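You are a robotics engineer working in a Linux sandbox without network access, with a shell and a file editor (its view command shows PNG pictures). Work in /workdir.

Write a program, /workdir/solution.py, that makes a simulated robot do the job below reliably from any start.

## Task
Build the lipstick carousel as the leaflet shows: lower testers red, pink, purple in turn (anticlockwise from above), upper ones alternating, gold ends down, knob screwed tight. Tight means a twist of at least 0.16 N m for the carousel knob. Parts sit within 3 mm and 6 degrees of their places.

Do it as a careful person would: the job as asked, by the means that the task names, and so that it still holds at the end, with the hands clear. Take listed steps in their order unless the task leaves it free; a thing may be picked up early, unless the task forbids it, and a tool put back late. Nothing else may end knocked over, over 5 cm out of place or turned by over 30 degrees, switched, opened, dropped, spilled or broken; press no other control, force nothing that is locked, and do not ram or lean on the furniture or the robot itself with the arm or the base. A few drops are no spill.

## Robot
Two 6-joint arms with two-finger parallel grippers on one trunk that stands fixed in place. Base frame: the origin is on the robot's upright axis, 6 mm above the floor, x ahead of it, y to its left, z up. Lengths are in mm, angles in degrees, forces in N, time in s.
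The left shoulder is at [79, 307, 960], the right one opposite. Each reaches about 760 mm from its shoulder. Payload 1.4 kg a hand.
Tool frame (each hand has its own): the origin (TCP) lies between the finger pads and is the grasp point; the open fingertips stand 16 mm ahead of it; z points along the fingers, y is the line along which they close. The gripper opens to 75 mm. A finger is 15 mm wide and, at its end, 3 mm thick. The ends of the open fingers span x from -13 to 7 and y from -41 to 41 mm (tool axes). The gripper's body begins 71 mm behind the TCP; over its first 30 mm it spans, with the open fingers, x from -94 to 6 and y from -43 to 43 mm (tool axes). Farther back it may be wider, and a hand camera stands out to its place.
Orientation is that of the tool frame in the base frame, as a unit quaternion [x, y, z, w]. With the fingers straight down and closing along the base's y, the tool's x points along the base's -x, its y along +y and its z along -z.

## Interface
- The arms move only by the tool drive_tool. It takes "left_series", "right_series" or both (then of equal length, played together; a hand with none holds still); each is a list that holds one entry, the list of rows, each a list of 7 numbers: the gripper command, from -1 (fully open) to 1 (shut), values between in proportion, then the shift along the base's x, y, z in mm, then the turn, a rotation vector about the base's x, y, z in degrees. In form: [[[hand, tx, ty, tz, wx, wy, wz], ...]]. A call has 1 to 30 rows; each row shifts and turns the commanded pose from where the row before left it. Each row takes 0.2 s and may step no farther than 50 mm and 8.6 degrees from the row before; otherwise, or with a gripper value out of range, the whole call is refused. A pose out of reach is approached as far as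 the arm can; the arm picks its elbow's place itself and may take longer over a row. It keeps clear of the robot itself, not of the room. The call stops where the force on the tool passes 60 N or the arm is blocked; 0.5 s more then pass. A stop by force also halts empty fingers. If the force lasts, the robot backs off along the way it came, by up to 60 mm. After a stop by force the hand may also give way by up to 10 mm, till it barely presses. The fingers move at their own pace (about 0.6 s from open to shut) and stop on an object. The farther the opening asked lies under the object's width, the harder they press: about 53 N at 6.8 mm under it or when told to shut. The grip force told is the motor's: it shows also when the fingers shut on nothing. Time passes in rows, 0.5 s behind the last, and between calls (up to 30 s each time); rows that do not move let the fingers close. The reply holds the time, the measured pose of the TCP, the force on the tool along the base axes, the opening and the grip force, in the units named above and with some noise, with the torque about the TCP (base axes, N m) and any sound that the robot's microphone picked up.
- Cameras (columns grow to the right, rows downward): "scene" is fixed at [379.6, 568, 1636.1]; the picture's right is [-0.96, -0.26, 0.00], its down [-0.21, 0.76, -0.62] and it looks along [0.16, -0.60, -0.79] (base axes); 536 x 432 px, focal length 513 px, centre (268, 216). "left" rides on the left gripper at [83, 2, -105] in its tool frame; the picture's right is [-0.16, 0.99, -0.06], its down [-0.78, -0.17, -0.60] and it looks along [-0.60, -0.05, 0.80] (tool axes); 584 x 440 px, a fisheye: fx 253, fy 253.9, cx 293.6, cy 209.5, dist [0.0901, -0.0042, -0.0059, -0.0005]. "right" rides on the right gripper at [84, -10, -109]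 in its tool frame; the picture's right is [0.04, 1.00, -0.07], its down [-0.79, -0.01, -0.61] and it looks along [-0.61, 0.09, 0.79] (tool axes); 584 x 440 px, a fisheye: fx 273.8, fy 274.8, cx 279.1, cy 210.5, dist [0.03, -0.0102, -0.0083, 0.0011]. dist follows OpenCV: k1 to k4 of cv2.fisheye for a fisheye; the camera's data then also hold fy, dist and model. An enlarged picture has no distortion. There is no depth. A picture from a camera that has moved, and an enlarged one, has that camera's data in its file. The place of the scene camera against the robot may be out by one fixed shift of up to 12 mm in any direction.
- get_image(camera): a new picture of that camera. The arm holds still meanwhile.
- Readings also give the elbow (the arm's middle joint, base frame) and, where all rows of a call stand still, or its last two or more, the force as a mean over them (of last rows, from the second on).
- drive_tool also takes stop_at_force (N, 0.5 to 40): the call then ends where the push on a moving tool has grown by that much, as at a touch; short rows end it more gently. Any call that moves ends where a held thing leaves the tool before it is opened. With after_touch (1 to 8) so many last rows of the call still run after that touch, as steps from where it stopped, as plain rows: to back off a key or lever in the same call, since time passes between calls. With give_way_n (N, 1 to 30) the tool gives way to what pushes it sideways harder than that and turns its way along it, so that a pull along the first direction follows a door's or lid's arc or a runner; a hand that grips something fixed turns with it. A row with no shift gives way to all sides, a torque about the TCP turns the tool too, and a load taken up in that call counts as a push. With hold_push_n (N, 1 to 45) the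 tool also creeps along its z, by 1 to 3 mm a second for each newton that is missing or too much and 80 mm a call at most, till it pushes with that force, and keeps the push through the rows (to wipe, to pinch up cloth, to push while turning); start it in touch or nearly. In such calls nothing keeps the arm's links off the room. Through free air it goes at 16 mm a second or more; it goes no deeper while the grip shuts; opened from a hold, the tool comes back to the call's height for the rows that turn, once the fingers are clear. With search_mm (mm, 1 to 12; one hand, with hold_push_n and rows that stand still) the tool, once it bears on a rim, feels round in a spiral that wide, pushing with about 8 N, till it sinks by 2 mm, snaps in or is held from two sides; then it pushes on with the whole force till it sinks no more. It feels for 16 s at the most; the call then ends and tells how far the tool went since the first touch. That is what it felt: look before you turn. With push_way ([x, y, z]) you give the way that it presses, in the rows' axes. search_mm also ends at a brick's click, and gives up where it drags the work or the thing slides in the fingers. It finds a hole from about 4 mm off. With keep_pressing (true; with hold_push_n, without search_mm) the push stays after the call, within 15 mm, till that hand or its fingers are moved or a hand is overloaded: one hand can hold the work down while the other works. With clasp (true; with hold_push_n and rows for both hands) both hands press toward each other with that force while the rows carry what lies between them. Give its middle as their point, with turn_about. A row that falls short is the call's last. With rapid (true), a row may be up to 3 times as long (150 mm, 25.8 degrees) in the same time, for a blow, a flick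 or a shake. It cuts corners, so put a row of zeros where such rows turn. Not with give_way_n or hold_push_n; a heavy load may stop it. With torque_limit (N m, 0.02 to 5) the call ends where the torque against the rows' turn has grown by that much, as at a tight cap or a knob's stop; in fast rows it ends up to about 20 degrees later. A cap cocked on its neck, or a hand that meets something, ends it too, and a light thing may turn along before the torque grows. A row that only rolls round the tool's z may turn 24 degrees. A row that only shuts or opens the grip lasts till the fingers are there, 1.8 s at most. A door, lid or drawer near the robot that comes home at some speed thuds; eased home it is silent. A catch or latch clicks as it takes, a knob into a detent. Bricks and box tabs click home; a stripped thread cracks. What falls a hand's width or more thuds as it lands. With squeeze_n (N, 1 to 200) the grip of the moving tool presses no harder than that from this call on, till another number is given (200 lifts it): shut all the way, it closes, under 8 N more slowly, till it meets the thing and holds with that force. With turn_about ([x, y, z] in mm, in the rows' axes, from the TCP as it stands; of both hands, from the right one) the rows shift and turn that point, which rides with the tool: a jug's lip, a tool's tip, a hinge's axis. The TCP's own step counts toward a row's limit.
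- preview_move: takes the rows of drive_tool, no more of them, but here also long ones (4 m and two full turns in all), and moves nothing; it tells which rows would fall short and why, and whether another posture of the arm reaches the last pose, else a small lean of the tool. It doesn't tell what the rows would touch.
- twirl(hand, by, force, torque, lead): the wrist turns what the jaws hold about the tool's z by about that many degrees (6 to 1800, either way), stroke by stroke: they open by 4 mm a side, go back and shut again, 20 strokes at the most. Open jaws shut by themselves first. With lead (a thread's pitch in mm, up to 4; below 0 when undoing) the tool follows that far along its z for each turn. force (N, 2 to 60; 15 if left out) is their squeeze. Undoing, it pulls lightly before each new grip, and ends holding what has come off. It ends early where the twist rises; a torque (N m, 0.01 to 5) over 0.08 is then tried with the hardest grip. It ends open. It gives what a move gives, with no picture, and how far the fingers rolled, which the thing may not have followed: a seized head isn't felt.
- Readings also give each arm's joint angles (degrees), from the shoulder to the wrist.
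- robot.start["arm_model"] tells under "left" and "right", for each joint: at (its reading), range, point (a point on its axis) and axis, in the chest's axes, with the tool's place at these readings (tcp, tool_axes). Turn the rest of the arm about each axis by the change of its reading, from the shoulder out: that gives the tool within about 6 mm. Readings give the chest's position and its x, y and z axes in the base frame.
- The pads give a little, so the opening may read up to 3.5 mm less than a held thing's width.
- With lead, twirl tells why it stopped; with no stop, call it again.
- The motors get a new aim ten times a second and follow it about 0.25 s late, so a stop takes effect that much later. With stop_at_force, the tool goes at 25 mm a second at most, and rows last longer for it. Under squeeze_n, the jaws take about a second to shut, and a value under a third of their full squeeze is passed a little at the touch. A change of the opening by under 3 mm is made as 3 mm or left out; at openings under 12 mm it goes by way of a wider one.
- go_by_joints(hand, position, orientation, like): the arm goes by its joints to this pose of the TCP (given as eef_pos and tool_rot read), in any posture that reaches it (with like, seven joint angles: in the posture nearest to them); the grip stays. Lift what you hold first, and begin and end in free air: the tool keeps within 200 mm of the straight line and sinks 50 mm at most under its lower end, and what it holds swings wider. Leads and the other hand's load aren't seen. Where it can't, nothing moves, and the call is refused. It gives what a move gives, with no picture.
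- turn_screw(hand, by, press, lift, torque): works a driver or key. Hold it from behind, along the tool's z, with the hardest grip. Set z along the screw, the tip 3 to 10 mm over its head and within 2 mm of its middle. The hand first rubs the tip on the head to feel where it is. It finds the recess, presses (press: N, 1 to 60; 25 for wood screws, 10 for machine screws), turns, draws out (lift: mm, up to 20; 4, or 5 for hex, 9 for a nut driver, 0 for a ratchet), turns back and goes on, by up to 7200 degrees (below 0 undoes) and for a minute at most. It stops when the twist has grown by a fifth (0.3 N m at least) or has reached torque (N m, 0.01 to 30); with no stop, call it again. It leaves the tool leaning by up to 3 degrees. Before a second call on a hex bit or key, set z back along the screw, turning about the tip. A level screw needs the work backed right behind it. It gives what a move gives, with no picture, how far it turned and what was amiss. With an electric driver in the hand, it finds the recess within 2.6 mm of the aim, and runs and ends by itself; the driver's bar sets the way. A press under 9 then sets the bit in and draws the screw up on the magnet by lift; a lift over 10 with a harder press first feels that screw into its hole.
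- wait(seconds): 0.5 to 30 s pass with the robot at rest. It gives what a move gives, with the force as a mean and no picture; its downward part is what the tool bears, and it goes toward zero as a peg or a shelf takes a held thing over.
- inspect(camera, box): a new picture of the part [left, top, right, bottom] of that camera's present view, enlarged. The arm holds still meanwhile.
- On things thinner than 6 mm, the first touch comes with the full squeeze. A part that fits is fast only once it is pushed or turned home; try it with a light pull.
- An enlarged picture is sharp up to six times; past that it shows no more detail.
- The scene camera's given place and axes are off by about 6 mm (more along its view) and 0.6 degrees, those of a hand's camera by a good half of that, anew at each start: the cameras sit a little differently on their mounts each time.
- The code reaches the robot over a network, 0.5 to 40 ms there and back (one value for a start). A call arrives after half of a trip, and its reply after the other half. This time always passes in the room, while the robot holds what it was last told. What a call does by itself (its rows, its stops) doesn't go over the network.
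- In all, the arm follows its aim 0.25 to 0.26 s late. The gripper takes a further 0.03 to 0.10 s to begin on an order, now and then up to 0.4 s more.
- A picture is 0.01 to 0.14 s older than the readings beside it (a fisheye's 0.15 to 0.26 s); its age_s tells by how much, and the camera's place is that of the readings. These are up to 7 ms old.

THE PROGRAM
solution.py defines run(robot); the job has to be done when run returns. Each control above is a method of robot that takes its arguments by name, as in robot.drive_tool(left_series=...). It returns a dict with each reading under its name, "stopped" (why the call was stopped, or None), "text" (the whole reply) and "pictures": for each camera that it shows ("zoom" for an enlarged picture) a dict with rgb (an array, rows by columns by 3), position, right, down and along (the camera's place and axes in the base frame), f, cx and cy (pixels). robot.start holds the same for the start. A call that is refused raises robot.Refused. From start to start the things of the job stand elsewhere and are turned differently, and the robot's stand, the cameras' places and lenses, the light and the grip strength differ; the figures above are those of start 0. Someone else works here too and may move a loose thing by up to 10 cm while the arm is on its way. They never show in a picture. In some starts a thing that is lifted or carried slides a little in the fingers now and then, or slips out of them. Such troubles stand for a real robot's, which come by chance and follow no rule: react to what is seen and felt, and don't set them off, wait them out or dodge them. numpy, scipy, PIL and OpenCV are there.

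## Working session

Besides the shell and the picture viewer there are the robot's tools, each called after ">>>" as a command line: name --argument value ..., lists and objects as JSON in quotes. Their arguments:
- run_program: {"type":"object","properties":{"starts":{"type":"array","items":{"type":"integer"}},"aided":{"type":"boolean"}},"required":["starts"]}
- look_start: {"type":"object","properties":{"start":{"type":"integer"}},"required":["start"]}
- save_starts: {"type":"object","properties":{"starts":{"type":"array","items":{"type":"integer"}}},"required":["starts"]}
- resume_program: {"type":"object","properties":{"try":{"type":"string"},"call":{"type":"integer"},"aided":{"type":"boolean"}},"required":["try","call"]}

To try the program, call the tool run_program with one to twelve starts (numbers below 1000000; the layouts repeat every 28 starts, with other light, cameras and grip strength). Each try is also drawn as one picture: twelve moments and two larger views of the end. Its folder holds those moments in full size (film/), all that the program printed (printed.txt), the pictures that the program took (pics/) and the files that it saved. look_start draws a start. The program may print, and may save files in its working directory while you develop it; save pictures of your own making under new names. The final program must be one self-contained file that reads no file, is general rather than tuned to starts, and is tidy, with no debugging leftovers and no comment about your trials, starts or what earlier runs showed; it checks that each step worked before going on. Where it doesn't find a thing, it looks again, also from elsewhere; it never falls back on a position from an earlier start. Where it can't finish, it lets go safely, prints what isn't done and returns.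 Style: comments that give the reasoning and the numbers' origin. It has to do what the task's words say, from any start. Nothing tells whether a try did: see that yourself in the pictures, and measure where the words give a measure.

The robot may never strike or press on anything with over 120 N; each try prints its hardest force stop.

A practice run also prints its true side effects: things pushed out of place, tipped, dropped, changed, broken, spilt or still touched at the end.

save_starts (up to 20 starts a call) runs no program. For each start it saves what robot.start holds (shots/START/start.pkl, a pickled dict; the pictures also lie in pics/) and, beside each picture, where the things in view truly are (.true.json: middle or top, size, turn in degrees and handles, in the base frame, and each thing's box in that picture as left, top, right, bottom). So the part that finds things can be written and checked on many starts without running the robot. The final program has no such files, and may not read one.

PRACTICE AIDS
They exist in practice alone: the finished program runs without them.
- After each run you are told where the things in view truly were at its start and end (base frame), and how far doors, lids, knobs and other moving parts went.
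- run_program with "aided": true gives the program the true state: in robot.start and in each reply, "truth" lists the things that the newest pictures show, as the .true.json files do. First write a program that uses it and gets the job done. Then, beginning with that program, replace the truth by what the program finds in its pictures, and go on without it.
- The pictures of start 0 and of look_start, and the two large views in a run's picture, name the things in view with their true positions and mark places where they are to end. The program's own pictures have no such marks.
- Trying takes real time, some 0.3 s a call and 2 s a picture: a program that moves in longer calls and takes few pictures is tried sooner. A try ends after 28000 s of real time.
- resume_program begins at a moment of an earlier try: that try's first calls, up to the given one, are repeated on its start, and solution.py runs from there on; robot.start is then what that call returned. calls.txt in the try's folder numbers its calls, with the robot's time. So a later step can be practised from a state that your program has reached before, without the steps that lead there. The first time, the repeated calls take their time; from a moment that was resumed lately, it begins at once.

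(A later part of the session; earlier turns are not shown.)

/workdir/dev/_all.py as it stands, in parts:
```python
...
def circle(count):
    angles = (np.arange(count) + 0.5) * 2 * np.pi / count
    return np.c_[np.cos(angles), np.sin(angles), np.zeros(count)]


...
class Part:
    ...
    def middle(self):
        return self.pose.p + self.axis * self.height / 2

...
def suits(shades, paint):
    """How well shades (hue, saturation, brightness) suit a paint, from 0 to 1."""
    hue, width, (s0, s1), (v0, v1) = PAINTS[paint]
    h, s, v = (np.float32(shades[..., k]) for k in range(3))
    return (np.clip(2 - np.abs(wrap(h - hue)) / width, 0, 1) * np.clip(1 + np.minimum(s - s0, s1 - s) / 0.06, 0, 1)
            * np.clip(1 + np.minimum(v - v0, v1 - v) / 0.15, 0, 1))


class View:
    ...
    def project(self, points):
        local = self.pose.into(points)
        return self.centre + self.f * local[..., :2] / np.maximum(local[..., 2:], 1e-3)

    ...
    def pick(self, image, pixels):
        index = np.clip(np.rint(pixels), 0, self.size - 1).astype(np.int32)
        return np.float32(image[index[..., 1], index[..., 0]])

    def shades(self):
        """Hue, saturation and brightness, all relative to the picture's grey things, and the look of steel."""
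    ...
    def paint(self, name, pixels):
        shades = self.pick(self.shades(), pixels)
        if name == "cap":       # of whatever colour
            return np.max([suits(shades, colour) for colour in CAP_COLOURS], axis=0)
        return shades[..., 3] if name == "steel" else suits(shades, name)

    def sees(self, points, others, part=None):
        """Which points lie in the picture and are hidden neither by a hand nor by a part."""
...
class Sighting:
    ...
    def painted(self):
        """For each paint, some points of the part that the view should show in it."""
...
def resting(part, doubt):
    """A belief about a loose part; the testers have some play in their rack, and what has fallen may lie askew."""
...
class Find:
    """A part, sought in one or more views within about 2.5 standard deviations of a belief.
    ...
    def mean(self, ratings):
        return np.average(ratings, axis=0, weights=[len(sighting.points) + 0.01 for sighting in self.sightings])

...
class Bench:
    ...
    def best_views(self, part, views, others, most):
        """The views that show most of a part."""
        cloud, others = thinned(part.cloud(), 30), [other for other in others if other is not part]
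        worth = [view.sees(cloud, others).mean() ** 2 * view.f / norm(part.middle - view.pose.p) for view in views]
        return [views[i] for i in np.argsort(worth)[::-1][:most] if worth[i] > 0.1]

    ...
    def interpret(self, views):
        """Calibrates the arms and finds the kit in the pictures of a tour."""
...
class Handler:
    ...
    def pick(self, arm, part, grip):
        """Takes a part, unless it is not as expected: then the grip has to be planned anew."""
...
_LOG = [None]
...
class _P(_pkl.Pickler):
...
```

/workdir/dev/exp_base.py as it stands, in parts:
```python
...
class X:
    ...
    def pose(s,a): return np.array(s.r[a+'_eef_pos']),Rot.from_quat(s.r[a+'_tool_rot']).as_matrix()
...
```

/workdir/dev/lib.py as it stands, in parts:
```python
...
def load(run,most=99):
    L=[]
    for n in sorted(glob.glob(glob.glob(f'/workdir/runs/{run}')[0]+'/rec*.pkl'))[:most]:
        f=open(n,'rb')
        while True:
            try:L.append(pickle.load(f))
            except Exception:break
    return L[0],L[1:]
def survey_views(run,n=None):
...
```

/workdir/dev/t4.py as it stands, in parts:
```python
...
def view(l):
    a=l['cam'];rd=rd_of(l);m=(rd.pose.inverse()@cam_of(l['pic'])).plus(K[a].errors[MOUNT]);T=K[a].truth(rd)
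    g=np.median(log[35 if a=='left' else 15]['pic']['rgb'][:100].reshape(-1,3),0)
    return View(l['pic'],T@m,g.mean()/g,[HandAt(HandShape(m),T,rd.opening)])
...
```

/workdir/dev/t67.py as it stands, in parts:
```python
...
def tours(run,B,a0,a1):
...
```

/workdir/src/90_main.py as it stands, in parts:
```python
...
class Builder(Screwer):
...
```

View /workdir/dev/b.png

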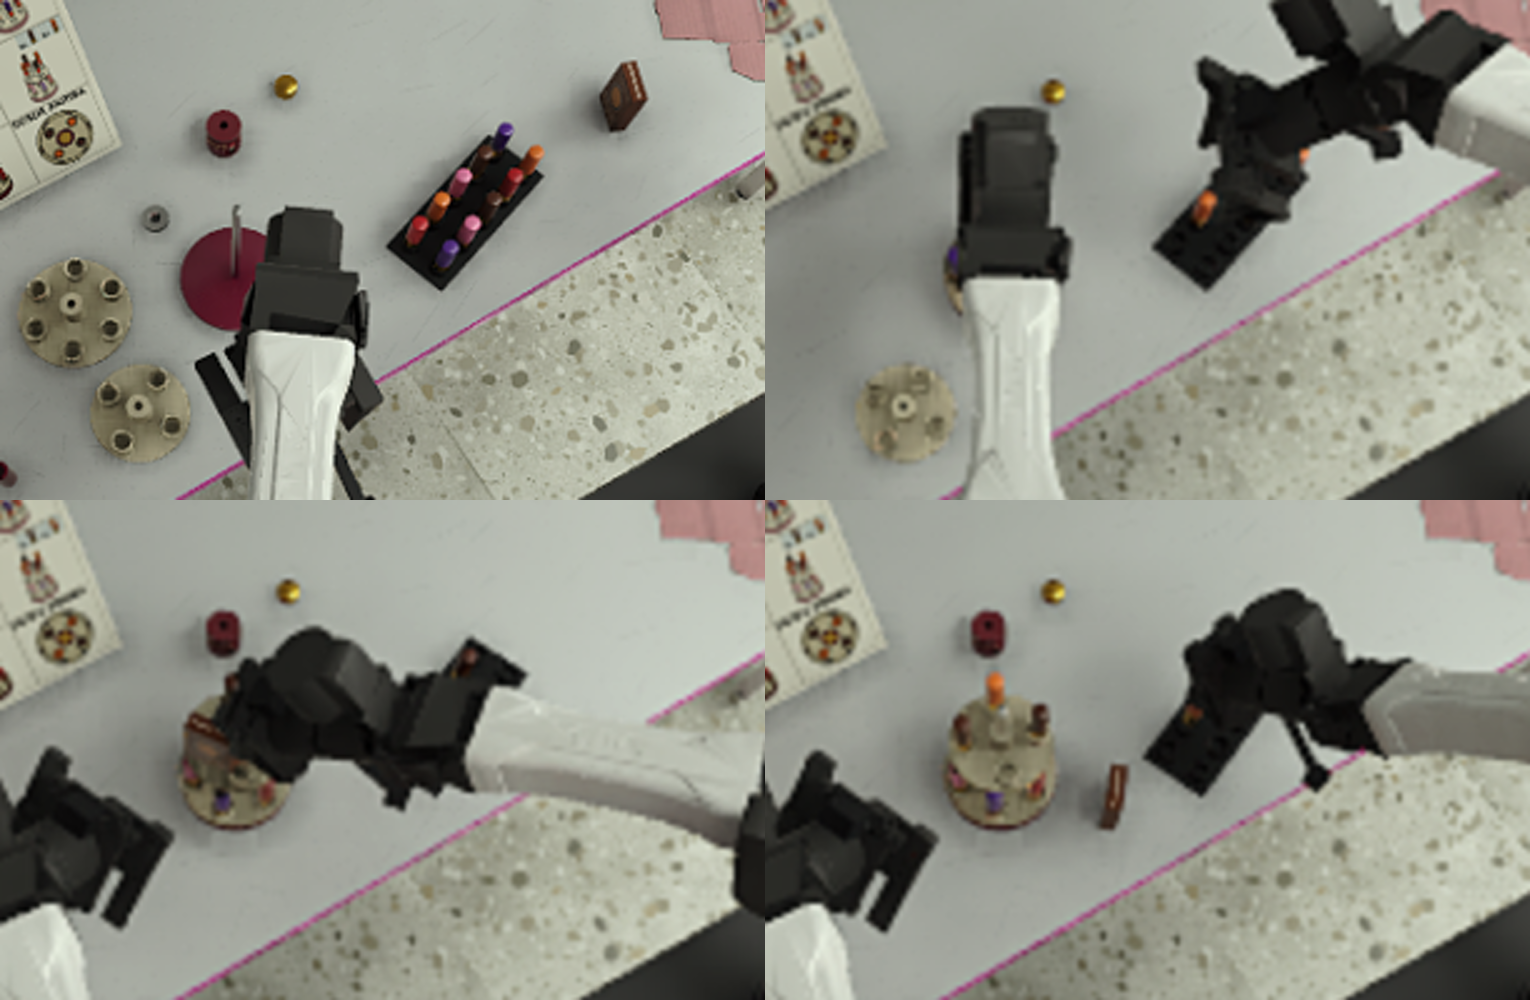

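View /workdir/dev/a.png

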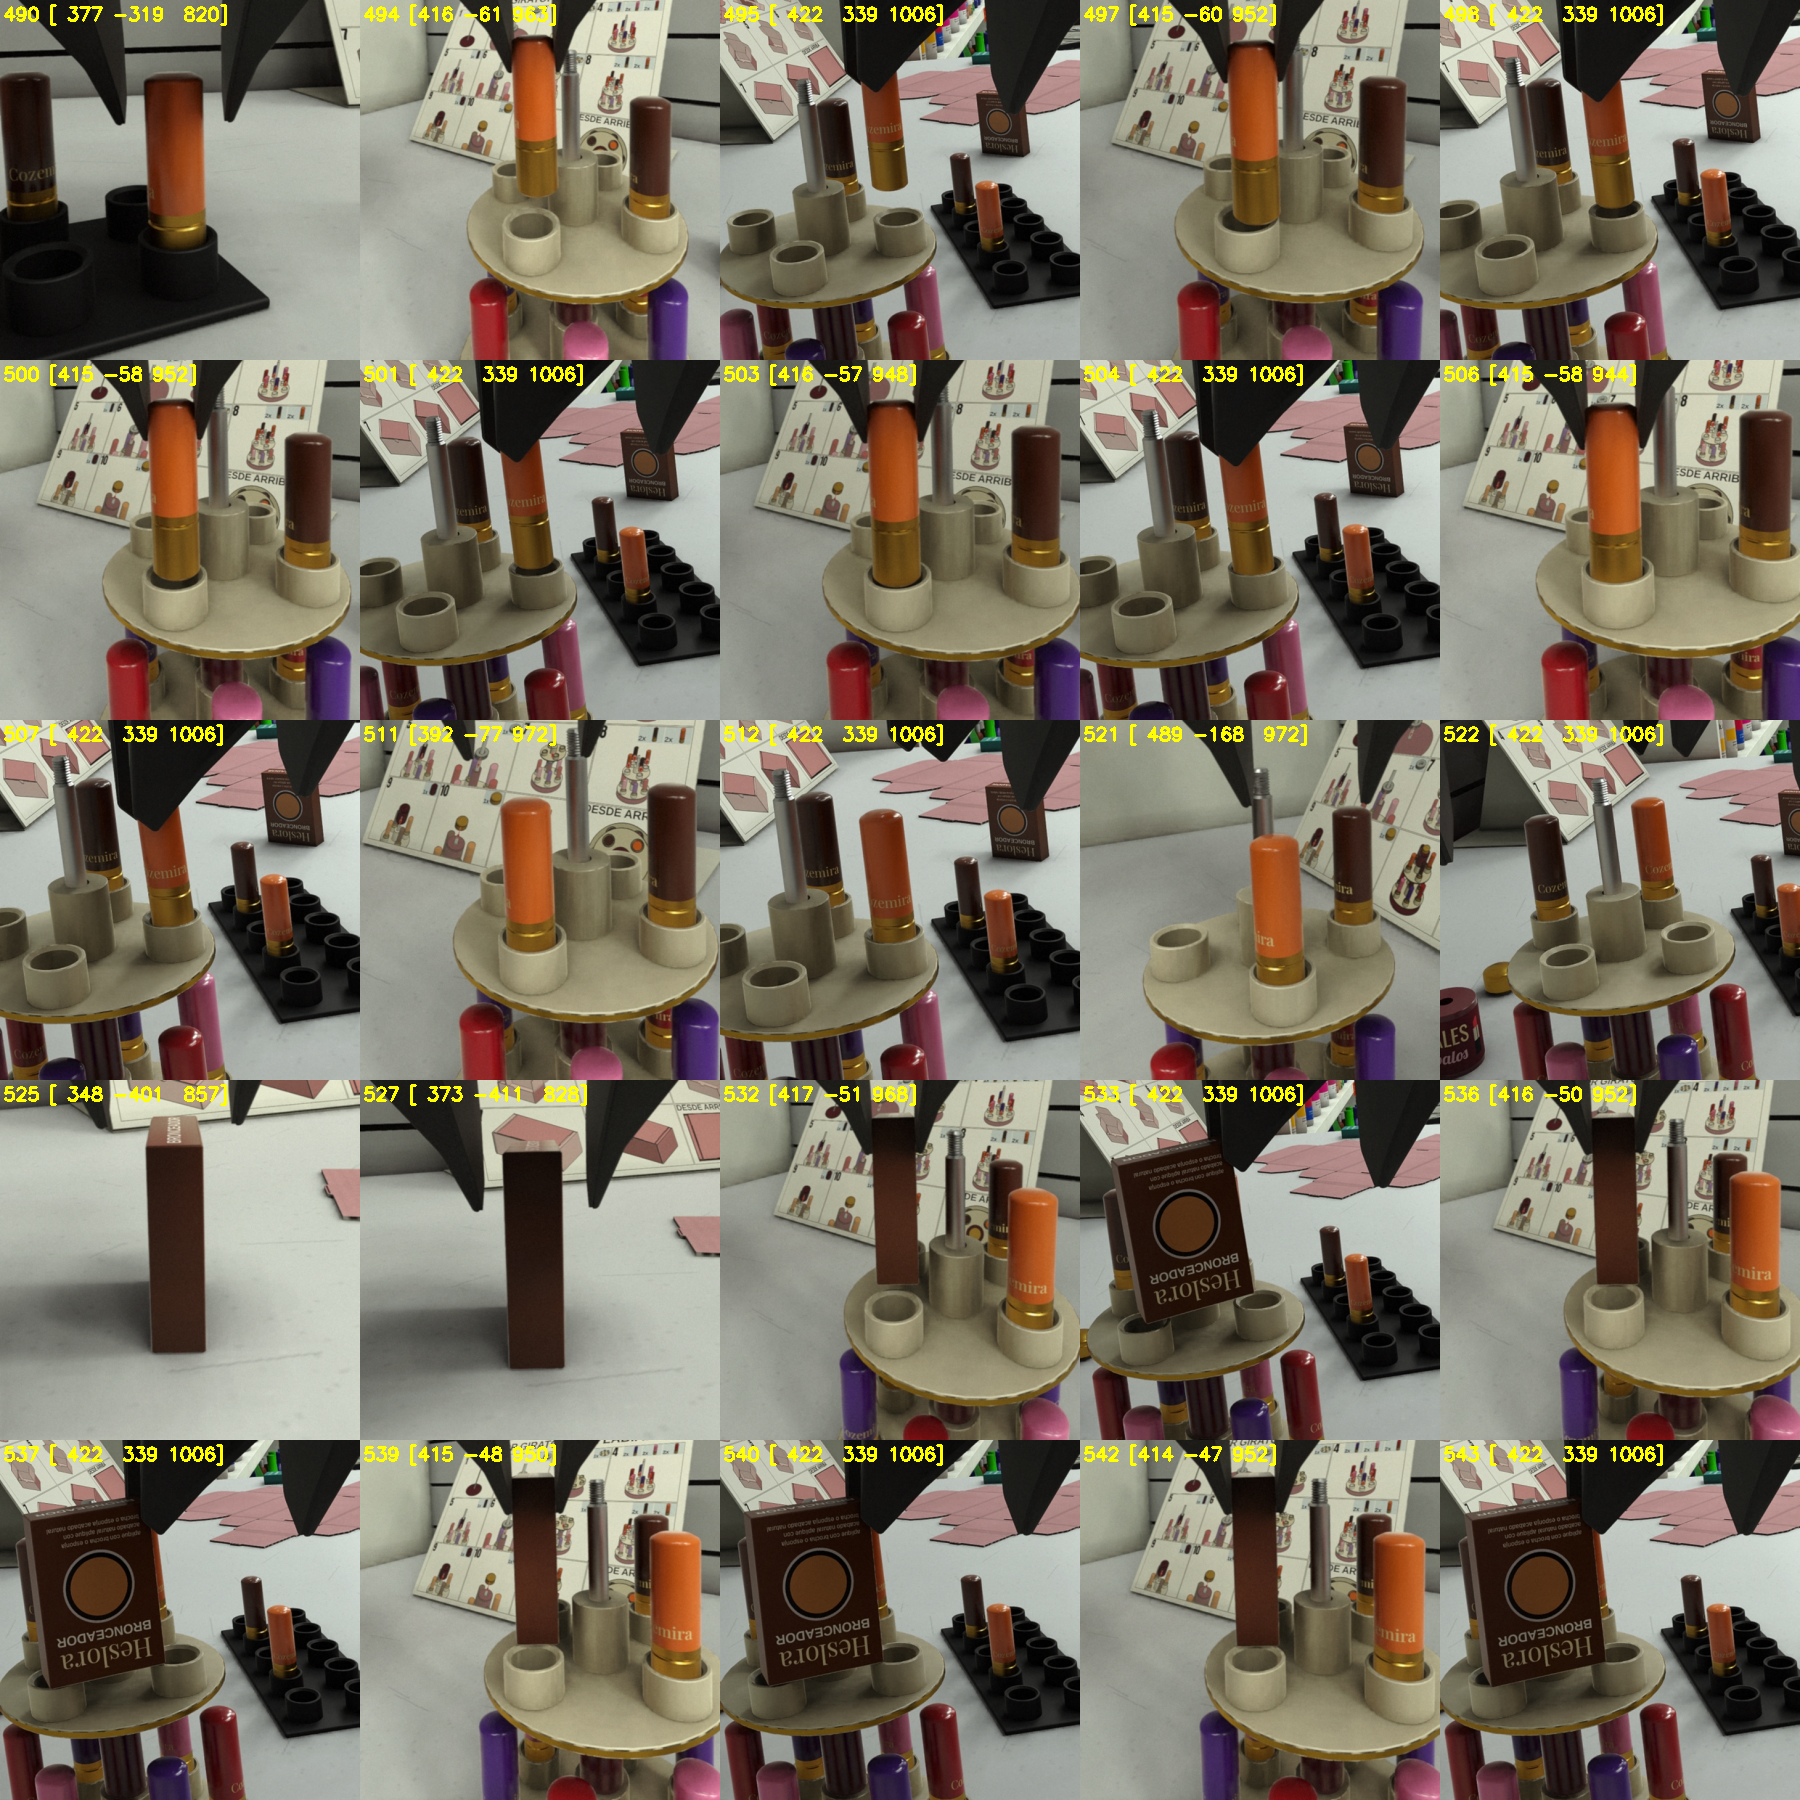

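```bash
cd /workdir; cat src/30_vision.py; cat dev/t66.py
```

```text
# --------------------------------------------------------------------------
# Seeing: pictures, outline matching and the adjustment of poses
# --------------------------------------------------------------------------

# Hue, its tolerance, and the ranges of saturation and of brightness (the counter has 1)
# of each paint, as read off pictures balanced on the grey counter.
PAINTS = {"maroon": (338, 18, (0.35, 1.1), (0.1, 1.1)), "cream": (45, 30, (0.07, 0.4), (0.45, 2.5)),
          "gold": (40, 11, (0.5, 1.1), (0.2, 2.5)), "red": (351, 9, (0.65, 1.1), (0.5, 2.5)),
          "pink": (320, 14, (0.3, 0.68), (0.7, 2.5)), "purple": (264, 22, (0.4, 1.1), (0.3, 2.5)),
          "orange": (19, 9, (0.55, 1.1), (0.7, 2.5)), "brown": (8, 18, (0.3, 0.8), (0.12, 0.7)),
          "steel": (0, 400, (-0.1, 0.16), (0.15, 3.0)), "black": (0, 400, (-0.1, 0.45), (-0.1, 0.55))}
# The caps' usual hue, saturation and logarithm of brightness, and how much these vary with the light.
CAP_SHADES = {"red": (-4, 0.74, -0.3), "pink": (-26, 0.51, -0.1), "purple": (-95, 0.62, -0.4),
              "orange": (18, 0.78, -0.05), "brown": (12, 0.53, -1.05)}
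SHADE_SPREAD = (5.0, 0.08, 0.25)
CAP_COLOURS = tuple(CAP_SHADES)

# What is left of a camera's pose error after calibration; the play of the first joint is most of it.
VIEW_SPREAD = np.array([0.8, 0.8, 0.5, 0.08, 0.08, 0.1])
# Scores of a find: a well matched outline passes the first in a close picture and the second
# in a wide one; chance matches stay under the last.
SURE, GOOD, FAIR, LIKELY = 0.8, 0.7, 0.55, 0.42


def suits(shades, paint):
    """How well shades (hue, saturation, brightness) suit a paint, from 0 to 1."""
    hue, width, (s0, s1), (v0, v1) = PAINTS[paint]
    h, s, v = (np.float32(shades[..., k]) for k in range(3))
    return (np.clip(2 - np.abs(wrap(h - hue)) / width, 0, 1) * np.clip(1 + np.minimum(s - s0, s1 - s) / 0.06, 0, 1)
            * np.clip(1 + np.minimum(v - v0, v1 - v) / 0.15, 0, 1))


class View:
    """An enlarged (pinhole) picture and the pose of its camera.  Its maps are kept short, as a tour has 18 of them."""

    def __init__(self, picture, pose, gains, hands=()):
        self.rgb, self.f = picture["rgb"], picture["f"]
        self.centre = np.array([picture["cx"], picture["cy"]]) - 0.5     # pixel middles count from 0
        self.size = np.array(self.rgb.shape[1::-1])
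        self.expected = self.pose = pose
        self.gains, self.hands, self.spread = gains, list(hands), VIEW_SPREAD
        self.arm = self.reading = None
        smooth = cv2.GaussianBlur(self.rgb.astype(np.float32), (0, 0), 0.8)
        dx, dy = cv2.Sobel(smooth, -1, 1, 0, scale=0.125), cv2.Sobel(smooth, -1, 0, 1, scale=0.125)
        self.slopes = np.int16(128 * dx), np.int16(128 * dy)
        # Slopes count against the root of the brightness: that evens out the grain, and lets
        # dark parts stand out from the dark fingers.
        self.boost = np.float16(0.5 / np.sqrt(cv2.GaussianBlur(smooth, (0, 0), 2.0) + 4))
        dx, dy = dx * self.boost, dy * self.boost
        xx, yy, xy = (cv2.GaussianBlur(cv2.transform(a * b, np.ones((1, 3))), (0, 0), 1.0)
                      for a, b in ((dx, dx), (dy, dy), (dx, dy)))
        self.grain = float(np.sqrt(np.percentile((xx + yy)[::4, ::4], 30)))
        # The direction of the edge at each pixel, as a doubled angle: clutter averages to zero in it.
        strength = xx + yy + 0.05 ** 2 + (1.5 * self.grain) ** 2
        self.field = np.float16(np.dstack([xx - yy, 2 * xy]) / strength[..., None])
        self._shades = None

    def project(self, points):
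        local = self.pose.into(points)
        return self.centre + self.f * local[..., :2] / np.maximum(local[..., 2:], 1e-3)

    def rays(self, pixels):
        flat = (np.asarray(pixels, float) - self.centre) / self.f
        return unit(np.concatenate([flat, np.ones_like(flat[..., :1])], axis=-1)) @ self.pose.R.T

    def on_level(self, pixels, z):
        rays = self.rays(pixels)
        return self.pose.p + rays * ((z - self.pose.p[2]) / np.minimum(rays[..., 2:], -1e-3))

    def covers(self, pixels, border=4):
        return np.all((pixels > border) & (pixels < self.size - 1 - border), axis=-1)

    def pick(self, image, pixels):
        index = np.clip(np.rint(pixels), 0, self.size - 1).astype(np.int32)
        return np.float32(image[index[..., 1], index[..., 0]])

    def shades(self):
        """Hue, saturation and brightness, all relative to the picture's grey things, and the look of steel."""
        if self._shades is None:
            rgb = cv2.GaussianBlur(self.rgb.astype(np.float32), (0, 0), 0.9) * self.gains.astype(np.float32)
            hsv = cv2.cvtColor(rgb + 1, cv2.COLOR_RGB2HSV)
            sample = hsv[::6, ::6].reshape(-1, 3)
            grey = sample[(sample[:, 1] < 0.2) & (sample[:, 2] > 60), 2]
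            hsv[..., 2] /= np.median(grey) if len(grey) > 100 else 140
            # Steel has the counter's grey, but mirrors light and shade.
            sheen = cv2.GaussianBlur(np.abs(cv2.Laplacian(hsv[..., 2], -1)), (0, 0), 2.5)
            steel = cv2.GaussianBlur(suits(hsv, "steel"), (0, 0), 2) * np.clip(sheen / 0.02 - 0.7, 0, 1)
            self._shades = np.float16(np.dstack([hsv, steel]))
        return self._shades

    def paint(self, name, pixels):
        shades = self.pick(self.shades(), pixels)
        if name == "cap":       # of whatever colour
            return np.max([suits(shades, colour) for colour in CAP_COLOURS], axis=0)
        return shades[..., 3] if name == "steel" else suits(shades, name)

    def sees(self, points, others, part=None):
        """Which points lie in the picture and are hidden neither by a hand nor by a part."""
        seen = self.covers(self.project(points))
        if part is not None:
            seen &= ~part.hides(points, self.pose.p, -0.3)
        sights = unit(points - self.pose.p)
        for thing in [*self.hands, *others]:
            way = thing.middle - self.pose.p
            near = seen & (way @ way - (sights @ way) ** 2 < (thing.reach + 1) ** 2)
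            if thing is not part and near.any():
                seen[near] = ~thing.hides(points[near], self.pose.p, 0.6)
        return seen


class Sighting:
    """The outline points of a part that a view should show, and where it does show them."""

    def __init__(self, view, part, others=()):
        self.view, self.part = view, part
        self.others = [other for other in others if other is not part]
        self.trace()

    def trace(self):
        view, part = self.view, self.part
        self.pixel = max(view.pose.into(part.middle)[2], 60.0) / view.f
        points, tangents, normals = part.shape.outline(part.pose.into(view.pose.p) / part.scale, self.pixel)
        seen = view.sees(part.pose.out(part.scale * points + 0.3 * normals), self.others, part)
        seen &= (points[:, 2] > part.sunk) | (part.sunk < 0)
        self.points, self.tangents = points[seen], tangents[seen]
        self.found, self.strength = np.zeros((len(self.points), 2)), np.zeros(len(self.points))

    def places(self):
        return self.part.pose.out(self.part.scale * self.points)

    def lines(self):
        """The points in the picture, and the outline's direction there."""
        places = self.places()
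        pixels = self.view.project(places)
        return pixels, unit(self.view.project(places + 0.1 * self.tangents @ self.part.pose.R.T) - pixels)

    def match(self, reach):
        """Finds the strongest edge near each point, across the outline, to a fraction of a pixel."""
        if len(self.points) == 0:
            self.across = np.zeros((0, 2))
            return
        reach *= max(1.0, self.tolerance / 0.7)
        pixels, along = self.lines()
        self.across = along[:, ::-1] * [1, -1]
        steps = np.arange(-reach - 0.5, reach + 0.6, 0.5)
        slope = 0.0
        for shift in (-1.5, 0.0, 1.5):
            at = ((pixels + shift * along)[:, None] + steps[:, None] * self.across[:, None]).astype(np.float32)
            slope = slope + sum(cv2.remap(image, at, None, cv2.INTER_LINEAR) * self.across[:, None, k:k + 1]
                                for k, image in enumerate(self.view.slopes)) / (3 * 128)
        slope = norm(slope * self.view.pick(self.view.boost, pixels)[:, None])
        before, middle, after = slope[:, :-2], slope[:, 1:-1], slope[:, 2:]
        floor = 0.03 + 1.2 * self.view.grain
        worth = np.where((middle >= before) & (middle > after) & (middle > floor), middle / (middle + 3 * floor), 0)
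        best = np.argmax(worth * np.exp(-0.5 * (steps[1:-1] / (0.7 * reach)) ** 2), axis=1)
        row = np.arange(len(best))
        a, b, c = before[row, best], middle[row, best], after[row, best]
        offset = steps[best + 1] + 0.25 * np.clip((a - c) / np.minimum(a - 2 * b + c, -1e-9), -1, 1)
        self.found, self.strength = pixels + offset[:, None] * self.across, worth[row, best]

    def misses(self):
        return np.sum((self.view.project(self.places()) - self.found) * self.across, axis=1)

    @property
    def tolerance(self):
        """In pixels: the picture's own blur, and 0.1 mm for the facets and the error of the profiles."""
        return np.hypot(0.4, 0.1 / self.pixel)

    def share(self):
        """The share of the outline that lies on an edge of the picture."""
        if len(self.points) < 8:
            return 0.0
        return float(np.mean((self.strength > 0) & (np.abs(self.misses()) < 1.8 * self.tolerance)))

    def equations(self, slack):
        """Weighted misses, and their slopes for the part's pose, the camera's pose and the scale."""
        view, places = self.view, self.places()
        local = view.pose.into(places)
        slope = np.c_[self.across, -np.sum(self.across * local[:, :2], axis=1) / local[:, 2]]
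        slope = (slope * view.f / local[:, 2:]) @ view.pose.R.T
        misses = self.misses()
        # Neighbouring points err alike, so a whole outline counts as 40 points at the most.
        weights = np.sqrt(self.strength * min(1.0, 40 / max(len(misses), 1))
                          / (1 + (misses / (slack * self.tolerance)) ** 2) ** 2) / self.tolerance
        slope = slope * weights[:, None]
        arm = places - self.part.pose.p
        return (misses * weights, np.c_[slope, np.radians(np.cross(arm, slope))],
                -np.c_[slope, np.radians(np.cross(places - view.pose.p, slope))],
                np.sum(slope * arm, axis=1) / self.part.scale)

    def painted(self):
        """For each paint, some points of the part that the view should show in it."""
        part, shape = self.part, self.part.shape
        points = part.cloud()
        facing = np.sum((shape.skin_normals @ part.pose.R.T) * unit(self.view.pose.p - points), axis=1) > 0.25
        facing &= (shape.skin[:, 2] > part.sunk) | (part.sunk < 0)
        groups = {}
        for paint in sorted(set(shape.skin_paints) - {""}):
            chosen = thinned(points[facing & (shape.skin_paints == paint)], 40)
            chosen = thinned(chosen[self.view.sees(chosen, self.others, part)], 16)
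            if len(chosen) > 2:
                groups[(part.colour or paint) if paint == "cap" else paint] = chosen
        return groups

    def scorer(self, most=90):
        """A function that rates steps (rows of shift and turn) away from the part's pose, by edges and by paint."""
        view, origin = self.view, self.part.pose.p
        chosen = thinned(np.arange(len(self.points)), most)
        along = self.lines()[1][chosen]
        wanted = np.c_[along[:, 1] ** 2 - along[:, 0] ** 2, -2 * along[:, 0] * along[:, 1]].astype(np.float32)
        groups = self.painted()
        points = np.vstack([self.places()[chosen], *groups.values()]) - origin

        def rate(steps):
            if len(chosen) < 8:
                return np.zeros(len(steps)), np.zeros(len(steps))
            moved = points
            if np.any(steps[:, 3:]):
                moved = points @ Rotation.from_rotvec(-steps[:, 3:], degrees=True).as_matrix()
            pixels = view.project(moved + (origin + steps[:, :3])[:, None])
            inside = view.covers(pixels, 0)
            first = len(chosen)
            edges = (np.sum(view.pick(view.field, pixels[:, :first]) * wanted, axis=2) * inside[:, :first]).mean(axis=1)
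            paints = np.full(len(steps), 0.0 if groups else 0.7)
            for paint, group in groups.items():
                span = slice(first, first + len(group))
                paints += (view.paint(paint, pixels[:, span]) * inside[:, span]).mean(axis=1) / len(groups)
                first += len(group)
            return edges, paints
        return rate


def thinned(items, most):
    return items[np.linspace(0, len(items) - 1, most).astype(int)] if len(items) > most else items


class Belief:
    """Where a part is thought to be: a pose, and the steps (columns) of one standard deviation from it."""

    def __init__(self, pose, aside, up, lean=0.0, spin=0.0, pivot=None):
        self.pose = pose
        self.steps = np.diag([aside, aside, up, 0, 0, 0]).astype(float)
        self.steps[3:, 3:] = pose.R * np.maximum([lean, lean, spin], 1e-3)
        if pivot is not None:       # a held part swings about the pads, not about its underside
            self.steps[:3, 3:] = np.radians(np.cross(self.steps[3:, 3:].T, pose.p - pivot)).T
        # What stands can only have been pushed aside; what is held may also have slid and swung.
        self.free = np.arange(6) < (2 if pivot is None else 5)

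    @property
    def inverse(self):
        return np.linalg.inv(self.steps)

    def about(self, pose, times=1.0):
        other = copy.copy(self)
        other.pose, other.steps = pose, self.steps * times ** self.free
        return other

    def widened(self, shifts):
        wide = copy.copy(self)
        wide.steps = np.linalg.cholesky(self.steps @ self.steps.T + np.diag(np.r_[shifts, 0, 0, 0] ** 2))
        return wide


def resting(part, doubt):
    """A belief about a loose part; the testers have some play in their rack, and what has fallen may lie askew."""
    if part.fallen:
        return Belief(part.pose, 1.5 * doubt, doubt, 2.5 * doubt, spin_of(part, 2 * doubt), part.badge)
    upright = Pose(part.pose.p, turn(turn_onto(part.axis, UP)) @ part.pose.R)
    return Belief(upright, 2 * doubt, min(0.5 * doubt, 0.8), 1.5 / doubt if part.colour else 0.2,
                  spin_of(part, 1.5 * doubt))


def adjust(sightings, beliefs, slack=1.5, fixed=()):
    """Least squares for the poses of the parts and cameras; gives the parts' joint covariance."""
    views = list({id(s.view): s.view for s in sightings}.values())
    things = [*beliefs, *views]
    spans = {id(thing): slice(6 * i, 6 * i + 6) for i, thing in enumerate(things)}
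    for _ in range(2):
        H, g = np.zeros((6 * len(things),) * 2), np.zeros(6 * len(things))
        for thing in things:
            if thing in beliefs:
                root, off = beliefs[thing].inverse, thing.pose.minus(beliefs[thing].pose)
            else:
                root, off = np.diag((1e3 if thing in fixed else 1) / thing.spread), thing.pose.minus(thing.expected)
            span = spans[id(thing)]
            H[span, span] += root.T @ root
            g[span] += root.T @ root @ off
        for sighting in sightings:
            misses, by_part, by_view, _ = sighting.equations(slack)
            J = np.zeros((len(misses), len(g)))
            J[:, spans[id(sighting.part)]], J[:, spans[id(sighting.view)]] = by_part, by_view
            H += J.T @ J
            g += J.T @ misses
        step = -np.linalg.solve(H, g)
        for thing in things:
            thing.pose = thing.pose.plus(step[spans[id(thing)]])
    return np.linalg.inv(H)[:6 * len(beliefs), :6 * len(beliefs)]


class Find:
    """A part, sought in one or more views within about 2.5 standard deviations of a belief.

    Random poses are rated and the best ones refined; the outline is then drawn onto the edges.
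    self.part is a twin of the part at the pose found; edges, paints and fit rate it from 0 to 1.
    """

    def __init__(self, views, part, belief, others=()):
        self.original, self.part = part, part.at(belief.pose)
        others = [other for other in others if other is not part]
        for view in views:
            view.pose = view.expected
        self.sightings = [s for s in (Sighting(view, self.part, others) for view in views) if len(s.points) >= 10]
        self.edges = self.paints = self.fit = 0.0
        if not self.sightings:
            return
        # The first camera's own doubt is taken as more doubt about the part, so that this view stays put.
        belief = belief.widened(views[0].spread[:3])
        self.part.pose = self.best_pose(belief)
        for reach, slack in ((4, 4.0), (3, 2.5), (2, 1.5)):
            for sighting in self.sightings:
                sighting.trace()
                sighting.match(reach)
            adjust(self.sightings, {self.part: belief}, slack, fixed=views[:1])
        self.edges, self.paints = self.scorer(200)(np.zeros((1, 6)))[:, 0]
        self.fit = self.mean([sighting.share() for sighting in self.sightings])
        for view in views:
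            view.pose = view.expected

    def mean(self, ratings):
        return np.average(ratings, axis=0, weights=[len(sighting.points) + 0.01 for sighting in self.sightings])

    def scorer(self, most):
        scorers = [sighting.scorer(most) for sighting in self.sightings]
        return lambda steps: self.mean([rate(steps) for rate in scorers])

    def best_pose(self, belief):
        rate, dice = self.scorer(40 + 60 // len(self.sightings)), np.random.default_rng(0)
        draws = np.vstack([np.zeros(6), dice.normal(size=(1200, 6)) * dice.uniform(0.3, 1.3, (1200, 1))])
        for width, keep in ((0.35, 24), (0.18, 12), (0.08, 6), (0.03, 3), (0.0, 1)):
            edges, paints = rate(draws @ belief.steps.T)
            best = draws[np.argsort(0.006 * np.sum(draws ** 2, axis=1) - edges - 0.4 * paints)[:keep]]
            draws = np.vstack([best, np.repeat(best, 25, axis=0) + width * dice.normal(size=(25 * keep, 6))])
        return belief.pose.plus(belief.steps @ best[0])

    @property
    def score(self):
        return (max(self.edges, 0) ** 2 * self.fit * (0.1 + 0.9 * self.paints)) ** 0.25


def seek(view, part, belief, others):
    """The best find in one view; unless it is sure, the part is also sought several times as far."""
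    best, pose = Find([view], part, belief, others), belief.pose
    spins = np.arange(0, 360 / len(part.shape.cups), 10) if len(part.shape.cups) else [0]
    trials = list(itertools.product((2.5, 5.0), sorted(wrap(np.array(spins), 10 * len(spins)), key=abs), [0]))
    for times, spin, rise in trials + [(2.5, 0, rise) for rise in (-3, 3, -6, 6)]:      # a stretched arm errs in height
        if best.score < (GOOD if spin or rise else SURE):
            start = pose.turned(spin * pose.R[:, 2], pose.p).shifted(rise * UP)
            rough = Find([view], part, belief.about(start, times), others).part.pose
            find = Find([view], part, belief.about(rough), others)
            if find.score > best.score + (0.08 if rise else 0.02):
                best = find
    return best


def is_reversed(drum, views, others):
    """Whether the lettering shows the drum end for end: its upper line (cream) is yellower than the lower by 0.2."""
    tints = np.zeros((len(views), 2))
    for view, tint in zip(views, tints):
        outward = circle(90)[circle(90) @ unit(drum.pose.into(view.pose.p) * [1, 1, 0]) > 0.4]
        lines = [drum.pose.out(np.vstack([drum.radius * outward + drum.scale * z * UP for z in heights]))
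                 for heights in (range(24, 37), range(10, 23))]
        lines = [view.pick(view.rgb, view.project(line[view.sees(line, others)])) * view.gains for line in lines]
        if min(map(len, lines)) > 100:
            tint[:] = [(rgb[:, 1] - rgb[:, 2]).mean() / rgb.mean() for rgb in lines]
    note(' lettering', -np.diff(tints))  #D
    return np.diff(tints).sum() > 0.07


def true_stance(view, part, others):
    """The pose of a part of one paint as a close picture shows it; from afar, all its sides look alike."""
    pose, least = part.pose, max(seek(view, part, resting(part, 1.0), others).score + 0.07, GOOD)
    note(' stance', part, part.lean, least)  #D
    for axes in [np.eye(3), turn([180, 0, 0]), *(turn(90 * across) for across in circle(12))]:
        if part.kind == "knob" or axes[:, 2] @ part.axis > -0.3:        # a tube's outline is the same both ways
            start = Pose(part.middle - axes[:, 2] * part.height / 2, axes)
            rough = Find([view], part, Belief(start, 4, 3, 8.5 - 8 * abs(axes[2, 2]), 0, part.middle), others).part
            find = Find([view], part, resting(rough, 1.0), others)
            if find.score > least and abs(wrap(find.part.lean, 90)) < 10:
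                pose, least = find.part.pose, find.score
                note('  rather', find.part.axis, find.score)  #D
    twin = part.at(pose)
    if part.kind == "drum":
        seen = seek(view, part, resting(twin, 1.0), others).part
        twin = twin.reversed() if is_reversed(seen, [view], [other for other in others if other is not part]) else twin
    return twin.pose


def measure(views, beliefs, others):
    """Finds parts in each view, then fits all at once, so that their poses agree as seen from the first camera.

    Gives, for each part, a twin at its pose.
    """
    twins, sightings = {}, []
    for part, belief in beliefs.items():
        finds = [seek(view, part, belief, others) for view in views]
        best = max(finds, key=lambda find: find.score)
        for view, find in zip(views, finds):
            if find.score < min(SURE, best.score):      # the better view gives a hint to the other
                find = max(find, Find([view], part, belief.about(best.part.pose), others), key=lambda find: find.score)
            note('   find', part, find.edges, find.fit, find.paints, find.score)  #D
            if find.score > LIKELY:
                find.sightings[0].part = best.part
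                sightings += find.sightings
        if best.score < FAIR:
            show('lost %s' % part, views, [s for f in finds for s in f.sightings])  #D
            raise Lost(part)
        twins[part] = best.part
    for slack in (200, 20, 4, 2.5, 1.5):
        for sighting in sightings if slack < 3 else ():
            sighting.trace()
            sighting.match(slack + 0.5)
        adjust(sightings, {twin: beliefs[part] for part, twin in twins.items()}, slack, fixed=views[:1])
    show(' '.join(map(str, beliefs)), views, sightings)  #D
    note('   meas', [(str(p), t.pose.minus(beliefs[p].pose)) for p, t in twins.items()], [s.share() for s in sightings], views[-1].pose.minus(views[-1].expected))  #D
    measure.shares = [s.share() for s in sightings]  #D
    return twins


from lib import *
run,c0,c1=sys.argv[1],int(sys.argv[2]),int(sys.argv[3])
st,L=load(run)
f=f'/workdir/runs/{run}/ck_{c0}.pkl';b=fix(restore(f),f);B=b.bench
class R: pass
rb=R();V=[];T=set()
for a in B.arms:a.robot=rb;a.held=None
for name,k,r in L[c0:c1]:
    if name=='inspect':
        rb.inspect=lambda **k:r;a=getattr(B,k['camera']);v=a.look(a.camera.out([[0,0,1]]))
        if k['box'][2]-k['box'][0]>380: V.append(v)
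        for t in r.get('truth',[]):
            if 'ring' in t['name']: T.add((tuple(t['centre']),t['tilt'],t['yaw']))
    elif name!='get_image':
        for a in B.arms:a.read(r)
V=V[-18:];print(T)
B.steady_tour=lambda:V
b.resurvey()
print(b.part.middle,b.part.axis)
for b.side in (0,24,-24): b.plan(b.part,b.seat());b.plan_stopgap(b.part)
```

```bash
cd /workdir/dev; ls ../shots | tr '\n' ' '; cat > t72.py <<'E'
# offline survey of an unrecorded run
from t67 import *
def offline(run,start):
    st=pickle.load(open(f'/workdir/shots/{start}/start.pkl','rb'))
    class R: pass
    rb=R();rb.start=st;B=Bench(rb);V=tours(run,B,0,53)
    B.settle=lambda r,*a:(max(r,key=lambda x:x[0])[1] if r and max(x[0] for x in r)>0.45 else None)
    B.interpret(V);del B.settle
    return B,V
if __name__=='__main__':
    B,V=offline(sys.argv[1],int(sys.argv[1].split('start')[1]))
    for a in B.arms:a.robot=None
    B.robot=None
    with open('/tmp/b_%s.pkl'%sys.argv[1],'wb') as f:S._P(f).dump(Builder(B))
E
```

```text
0 1 10 11 12 13 14 15 16 17 18 19 2 20 21 22 23 24 25 26 27 3 4 5 6 7 8 9 
```

>>> save_starts --starts '[159,161,150]'

```text
shots/159: start.pkl, pics/000_scene.true.json, pics/000_right.true.json, pics/000_left.true.json
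shots/161: start.pkl, pics/000_scene.true.json, pics/000_right.true.json, pics/000_left.true.json
shots/150: start.pkl, pics/000_scene.true.json, pics/000_right.true.json, pics/000_left.true.json
```

```bash
cd /workdir/dev; (timeout 500 python t72.py 054_start161 > /tmp/b.txt 2>&1 &  timeout 500 python t72.py 054_start159 > /tmp/a.txt 2>&1; wait); grep "tester\|Error\|Trouble" /tmp/a.txt | cut -c1-150; tail -3 /tmp/b.txt
```

```text
   candidate red tester [496.96 -290.66 779.94] 0.20 0.75 0.75
 search red tester [497.07 -290.66 747.94]
   candidate pink tester [470.68 -217.50 779.30] 0.67 0.68 0.68
   candidate pink tester [523.76 -239.69 778.88] 0.78 0.68 0.68
   candidate pink tester [487.46 26.29 778.92] 0.35 0.23 0.23
   candidate pink tester [375.34 380.60 778.47] 0.03 0.02 0.02
   candidate pink tester [404.59 -448.74 778.26] 0.27 0.10 0.10
 search pink tester [524.11 -239.95 746.88]
   candidate purple tester [457.72 -180.84 778.06] 0.91 0.67 0.67
   candidate purple tester [549.89 -312.06 778.30] 0.69 0.75 0.75
 search purple tester [550.26 -312.17 746.30]
   candidate orange tester [510.62 -203.50 777.95] 0.66 0.72 0.72
 search orange tester [510.86 -203.77 745.95]
   candidate brown tester [536.58 -275.99 777.79] 0.13 0.65 0.65
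   candidate brown tester [502.84 -465.49 778.13] 0.26 0.64 0.64
   candidate brown tester [483.78 -253.63 778.98] 0.74 0.70 0.70
 search brown tester [483.55 -253.30 746.98]
   candidate red tester [498.10 -166.33 777.39] 0.33 0.68 0.68
   candidate red tester [502.09 78.80 779.13] 0.20 0.16 0.16
   candidate red tester [497.74 -15.17 778.51] 0.09 0.13 0.13
   candidate red tester [533.20 96.94 778.39] 0.52 0.26 0.26
   candidate red tester [540.55 144.62 779.61] 0.14 0.00 0.00
   candidate red tester [543.55 -83.26 779.00] 0.16 0.00 0.00
 search red tester [498.28 -166.30 745.39]
   candidate pink tester [469.62 -217.58 778.80] 0.93 0.78 0.78
 search pink tester [469.14 -217.40 746.80]
   candidate purple tester [456.50 -180.04 778.83] 0.91 0.77 0.77
 search purple tester [455.99 -180.00 746.83]
   candidate orange tester [510.42 -327.15 780.47] 0.18 0.95 0.95
 search orange tester [510.40 -327.25 748.47]
   candidate brown tester [536.36 -276.63 778.35] 0.45 0.62 0.62
   candidate brown tester [502.84 -465.49 778.13] 0.26 0.64 0.64
   candidate brown tester [767.43 428.07 776.97] 1.27 0.34 0.34
   candidate brown tester [549.38 -482.62 778.43] 0.17 0.44 0.44
   candidate brown tester [814.30 220.96 780.66] 0.60 0.32 0.32
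   candidate brown tester [492.32 -221.54 779.11] 0.54 0.26 0.26
 search brown tester [502.98 -465.45 746.13]
   shade red tester [-2.00 0.73 -0.27] [0.18 31.25 348.19 17.15 23.91]
   shade pink tester [-21.25 0.53 -0.30] [19.12 1.61 219.11 72.81 53.12]
   shade purple tester [-93.12 0.53 -0.65] [326.55 185.06 2.38 509.42 444.66]
   shade orange tester [18.18 0.79 -0.29] [20.04 90.76 516.98 0.97 21.06]
   shade brown tester [13.67 0.48 -0.91] [29.03 73.59 479.62 26.67 0.82]
   shade red tester [-1.88 0.72 -0.50] [0.86 32.93 348.71 19.54 18.38]
   shade pink tester [-24.50 0.44 -0.02] [31.80 0.88 205.99 89.96 71.43]
   shade purple tester [-94.00 0.51 -0.48] [332.44 187.27 1.87 515.70 454.68]
   shade orange tester [21.04 0.74 0.07] [27.23 97.23 544.34 0.83 30.12]
   shade brown tester [15.86 0.49 -0.79] [29.48 77.69 496.70 22.18 1.99]
   shade orange tester [15.61 0.83 -0.19] [16.92 85.65 497.13 0.97 26.70]
   shade brown tester [11.71 0.62 -0.97] [19.29 70.71 460.61 19.10 1.33]
   shade cap tester [-3.25 0.74 -0.49] [0.62 31.47 339.13 21.44 21.20]
```

```bash
cd /workdir/dev; cat > t73.py <<'E'
from t72 import *
S._LOG[0]=False
def rate(self,part,views,others,_r=Bench.rate):
    if part.colour:
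        find = Find(self.best_views(part, views, others, 3), part, resting(part, 2.0), others)
        if find.score>0.42:
            g=[s.view.paint('gold',s.view.project(p)) for s in find.sightings for k,p in s.painted().items() if k=='gold']
            pts=find.part.pose.p+18*circle(24)
            sh=np.vstack([v.pick(v.shades(),v.project(pts[v.sees(pts,others,find.part)])) for v in (s.view for s in find.sightings)])
            print(RUN,part,find.part.middle.round(0),'score %.2f'%find.score,'gold',[round(float(x.mean()),2) for x in g],'black %.2f'%suits(sh,'black').mean(),'counter %.2f'%np.mean((sh[:,1]<0.25)&(sh[:,2]>0.6)),flush=True)
    return _r(self,part,views,others)
Bench.rate=rate
for RUN in sys.argv[1:]:
    if glob.glob(f'/workdir/runs/{RUN}/rec.pkl'):
        st,B,V=survey_views(RUN,18);B.settle=lambda r,*a:(max(r,key=lambda x:x[0])[1] if r and max(x[0] for x in r)>0.45 else None);B.interpret(V)
    else: offline(RUN,int(RUN.split('start')[1]))
E
(timeout 560 python t73.py 054_start159 054_start161 047_start150 051_start155 042_start124 > /tmp/b.txt 2>&1 &  timeout 560 python t73.py 053_start113 053_start119 053_start122 053_start137 042_start125 > /tmp/a.txt 2>&1; wait); cat /tmp/a.txt /tmp/b.txt > /tmp/c.txt; wc -l /tmp/c.txt; grep start159 /tmp/c.txt; echo; sed 's/.*counter \(.*\)/\1 &/' /tmp/c.txt | sort -rn | head -12; echo;  sed 's/.*black \([0-9.]*\).*/\1 &/' /tmp/c.txt | sort -n | head -8
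```

```text
142 /tmp/c.txt
054_start159 red tester [ 497. -291.  780.] score 0.75 gold [0.67, 0.5, 0.31] black 0.66 counter 0.00
054_start159 pink tester [ 471. -217.  779.] score 0.68 gold [0.1, 0.38, 0.25] black 0.80 counter 0.00
054_start159 pink tester [ 524. -240.  779.] score 0.68 gold [0.5, 0.66, 0.2] black 0.71 counter 0.00
054_start159 purple tester [ 458. -181.  778.] score 0.67 gold [0.0, 0.34, 0.0] black 0.89 counter 0.00
054_start159 purple tester [ 550. -312.  778.] score 0.75 gold [0.59, 0.27, 0.03] black 0.87 counter 0.00
054_start159 orange tester [ 511. -203.  778.] score 0.72 gold [0.57, 0.44, 0.03] black 0.62 counter 0.00
054_start159 brown tester [ 537. -276.  778.] score 0.65 gold [0.67, 0.44, 0.54] black 0.74 counter 0.00
054_start159 brown tester [ 503. -465.  778.] score 0.64 gold [0.0, 0.0] black 0.06 counter 0.95
054_start159 brown tester [ 484. -254.  779.] score 0.70 gold [0.7, 0.88, 0.56] black 0.97 counter 0.00
054_start159 red tester [ 498. -166.  777.] score 0.68 gold [0.51, 0.38, 0.0] black 0.73 counter 0.00
054_start159 pink tester [ 470. -218.  779.] score 0.78 gold [0.4, 0.0, 0.36] black 0.94 counter 0.00
054_start159 purple tester [ 457. -180.  779.] score 0.77 gold [0.39, 0.0, 0.59] black 0.99 counter 0.00
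054_start159 orange tester [ 510. -327.  780.] score 0.95 gold [0.94, 0.56] black 0.94 counter 0.00
054_start159 brown tester [ 536. -277.  778.] score 0.62 gold [0.66, 0.48, 0.54] black 0.90 counter 0.00
054_start159 brown tester [ 503. -465.  778.] score 0.64 gold [0.0, 0.0] black 0.06 counter 0.95
054_start159 brown tester [ 549. -483.  778.] score 0.44 gold [0.0, 0.0, 0.03] black 0.32 counter 0.48

1.00 053_start122 cap tester [787. 326. 770.] score 0.45 gold [0.0, 0.0, 0.0] black 0.01 counter 1.00
1.00 053_start122 brown tester [785. 327. 770.] score 0.45 gold [0.0, 0.0, 0.0] black 0.01 counter 1.00
1.00 053_start122 brown tester [785. 327. 770.] score 0.45 gold [0.0, 0.0, 0.0] black 0.01 counter 1.00
1.00 047_start150 brown tester [785. 326. 771.] score 0.42 gold [0.0, 0.0, 0.0] black 0.00 counter 1.00
1.00 047_start150 brown tester [785. 326. 771.] score 0.42 gold [0.0, 0.0, 0.0] black 0.00 counter 1.00
0.95 054_start159 brown tester [ 503. -465.  778.] score 0.64 gold [0.0, 0.0] black 0.06 counter 0.95
0.95 054_start159 brown tester [ 503. -465.  778.] score 0.64 gold [0.0, 0.0] black 0.06 counter 0.95
0.92 053_start137 brown tester [487. 286. 782.] score 0.44 gold [0.0, 0.0, 0.0] black 0.11 counter 0.92
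0.79 054_start161 brown tester [504. 349. 785.] score 0.44 gold [0.0, 0.0] black 0.23 counter 0.79
0.79 047_start150 brown tester [506. 336. 773.] score 0.52 gold [0.0, 0.0] black 0.22 counter 0.79
0.48 054_start159 brown tester [ 549. -483.  778.] score 0.44 gold [0.0, 0.0, 0.03] black 0.32 counter 0.48
0.03 053_start137 brown tester [ 429. -309.  782.] score 0.65 gold [0.27, 0.16, 0.62] black 0.97 counter 0.03

                   ~~~~^^^^^^^^^^^^^^^^^^^^^^^^^^^^^^^^^^^^^^^^^^
                   ~~~~^^^^^^^^^^^^^^^^^^^^^^^^^^^^^^^^^^^^^^^^^^
          ~~~~~~~^^^^^^^^^^^^^^^^^^^^^^^^^^^^^^^^
          ~~~~~~~^^^^^^^^^^^^^^^^^^^^^^^^^^^^^^^^
    else: offline(RUN,int(RUN.split('start')[1]))
    else: offline(RUN,int(RUN.split('start')[1]))
    st=pickle.load(open(f'/workdir/shots/{start}/start.pkl','rb'))
    st=pickle.load(open(f'/workdir/shots/{start}/start.pkl','rb'))
```

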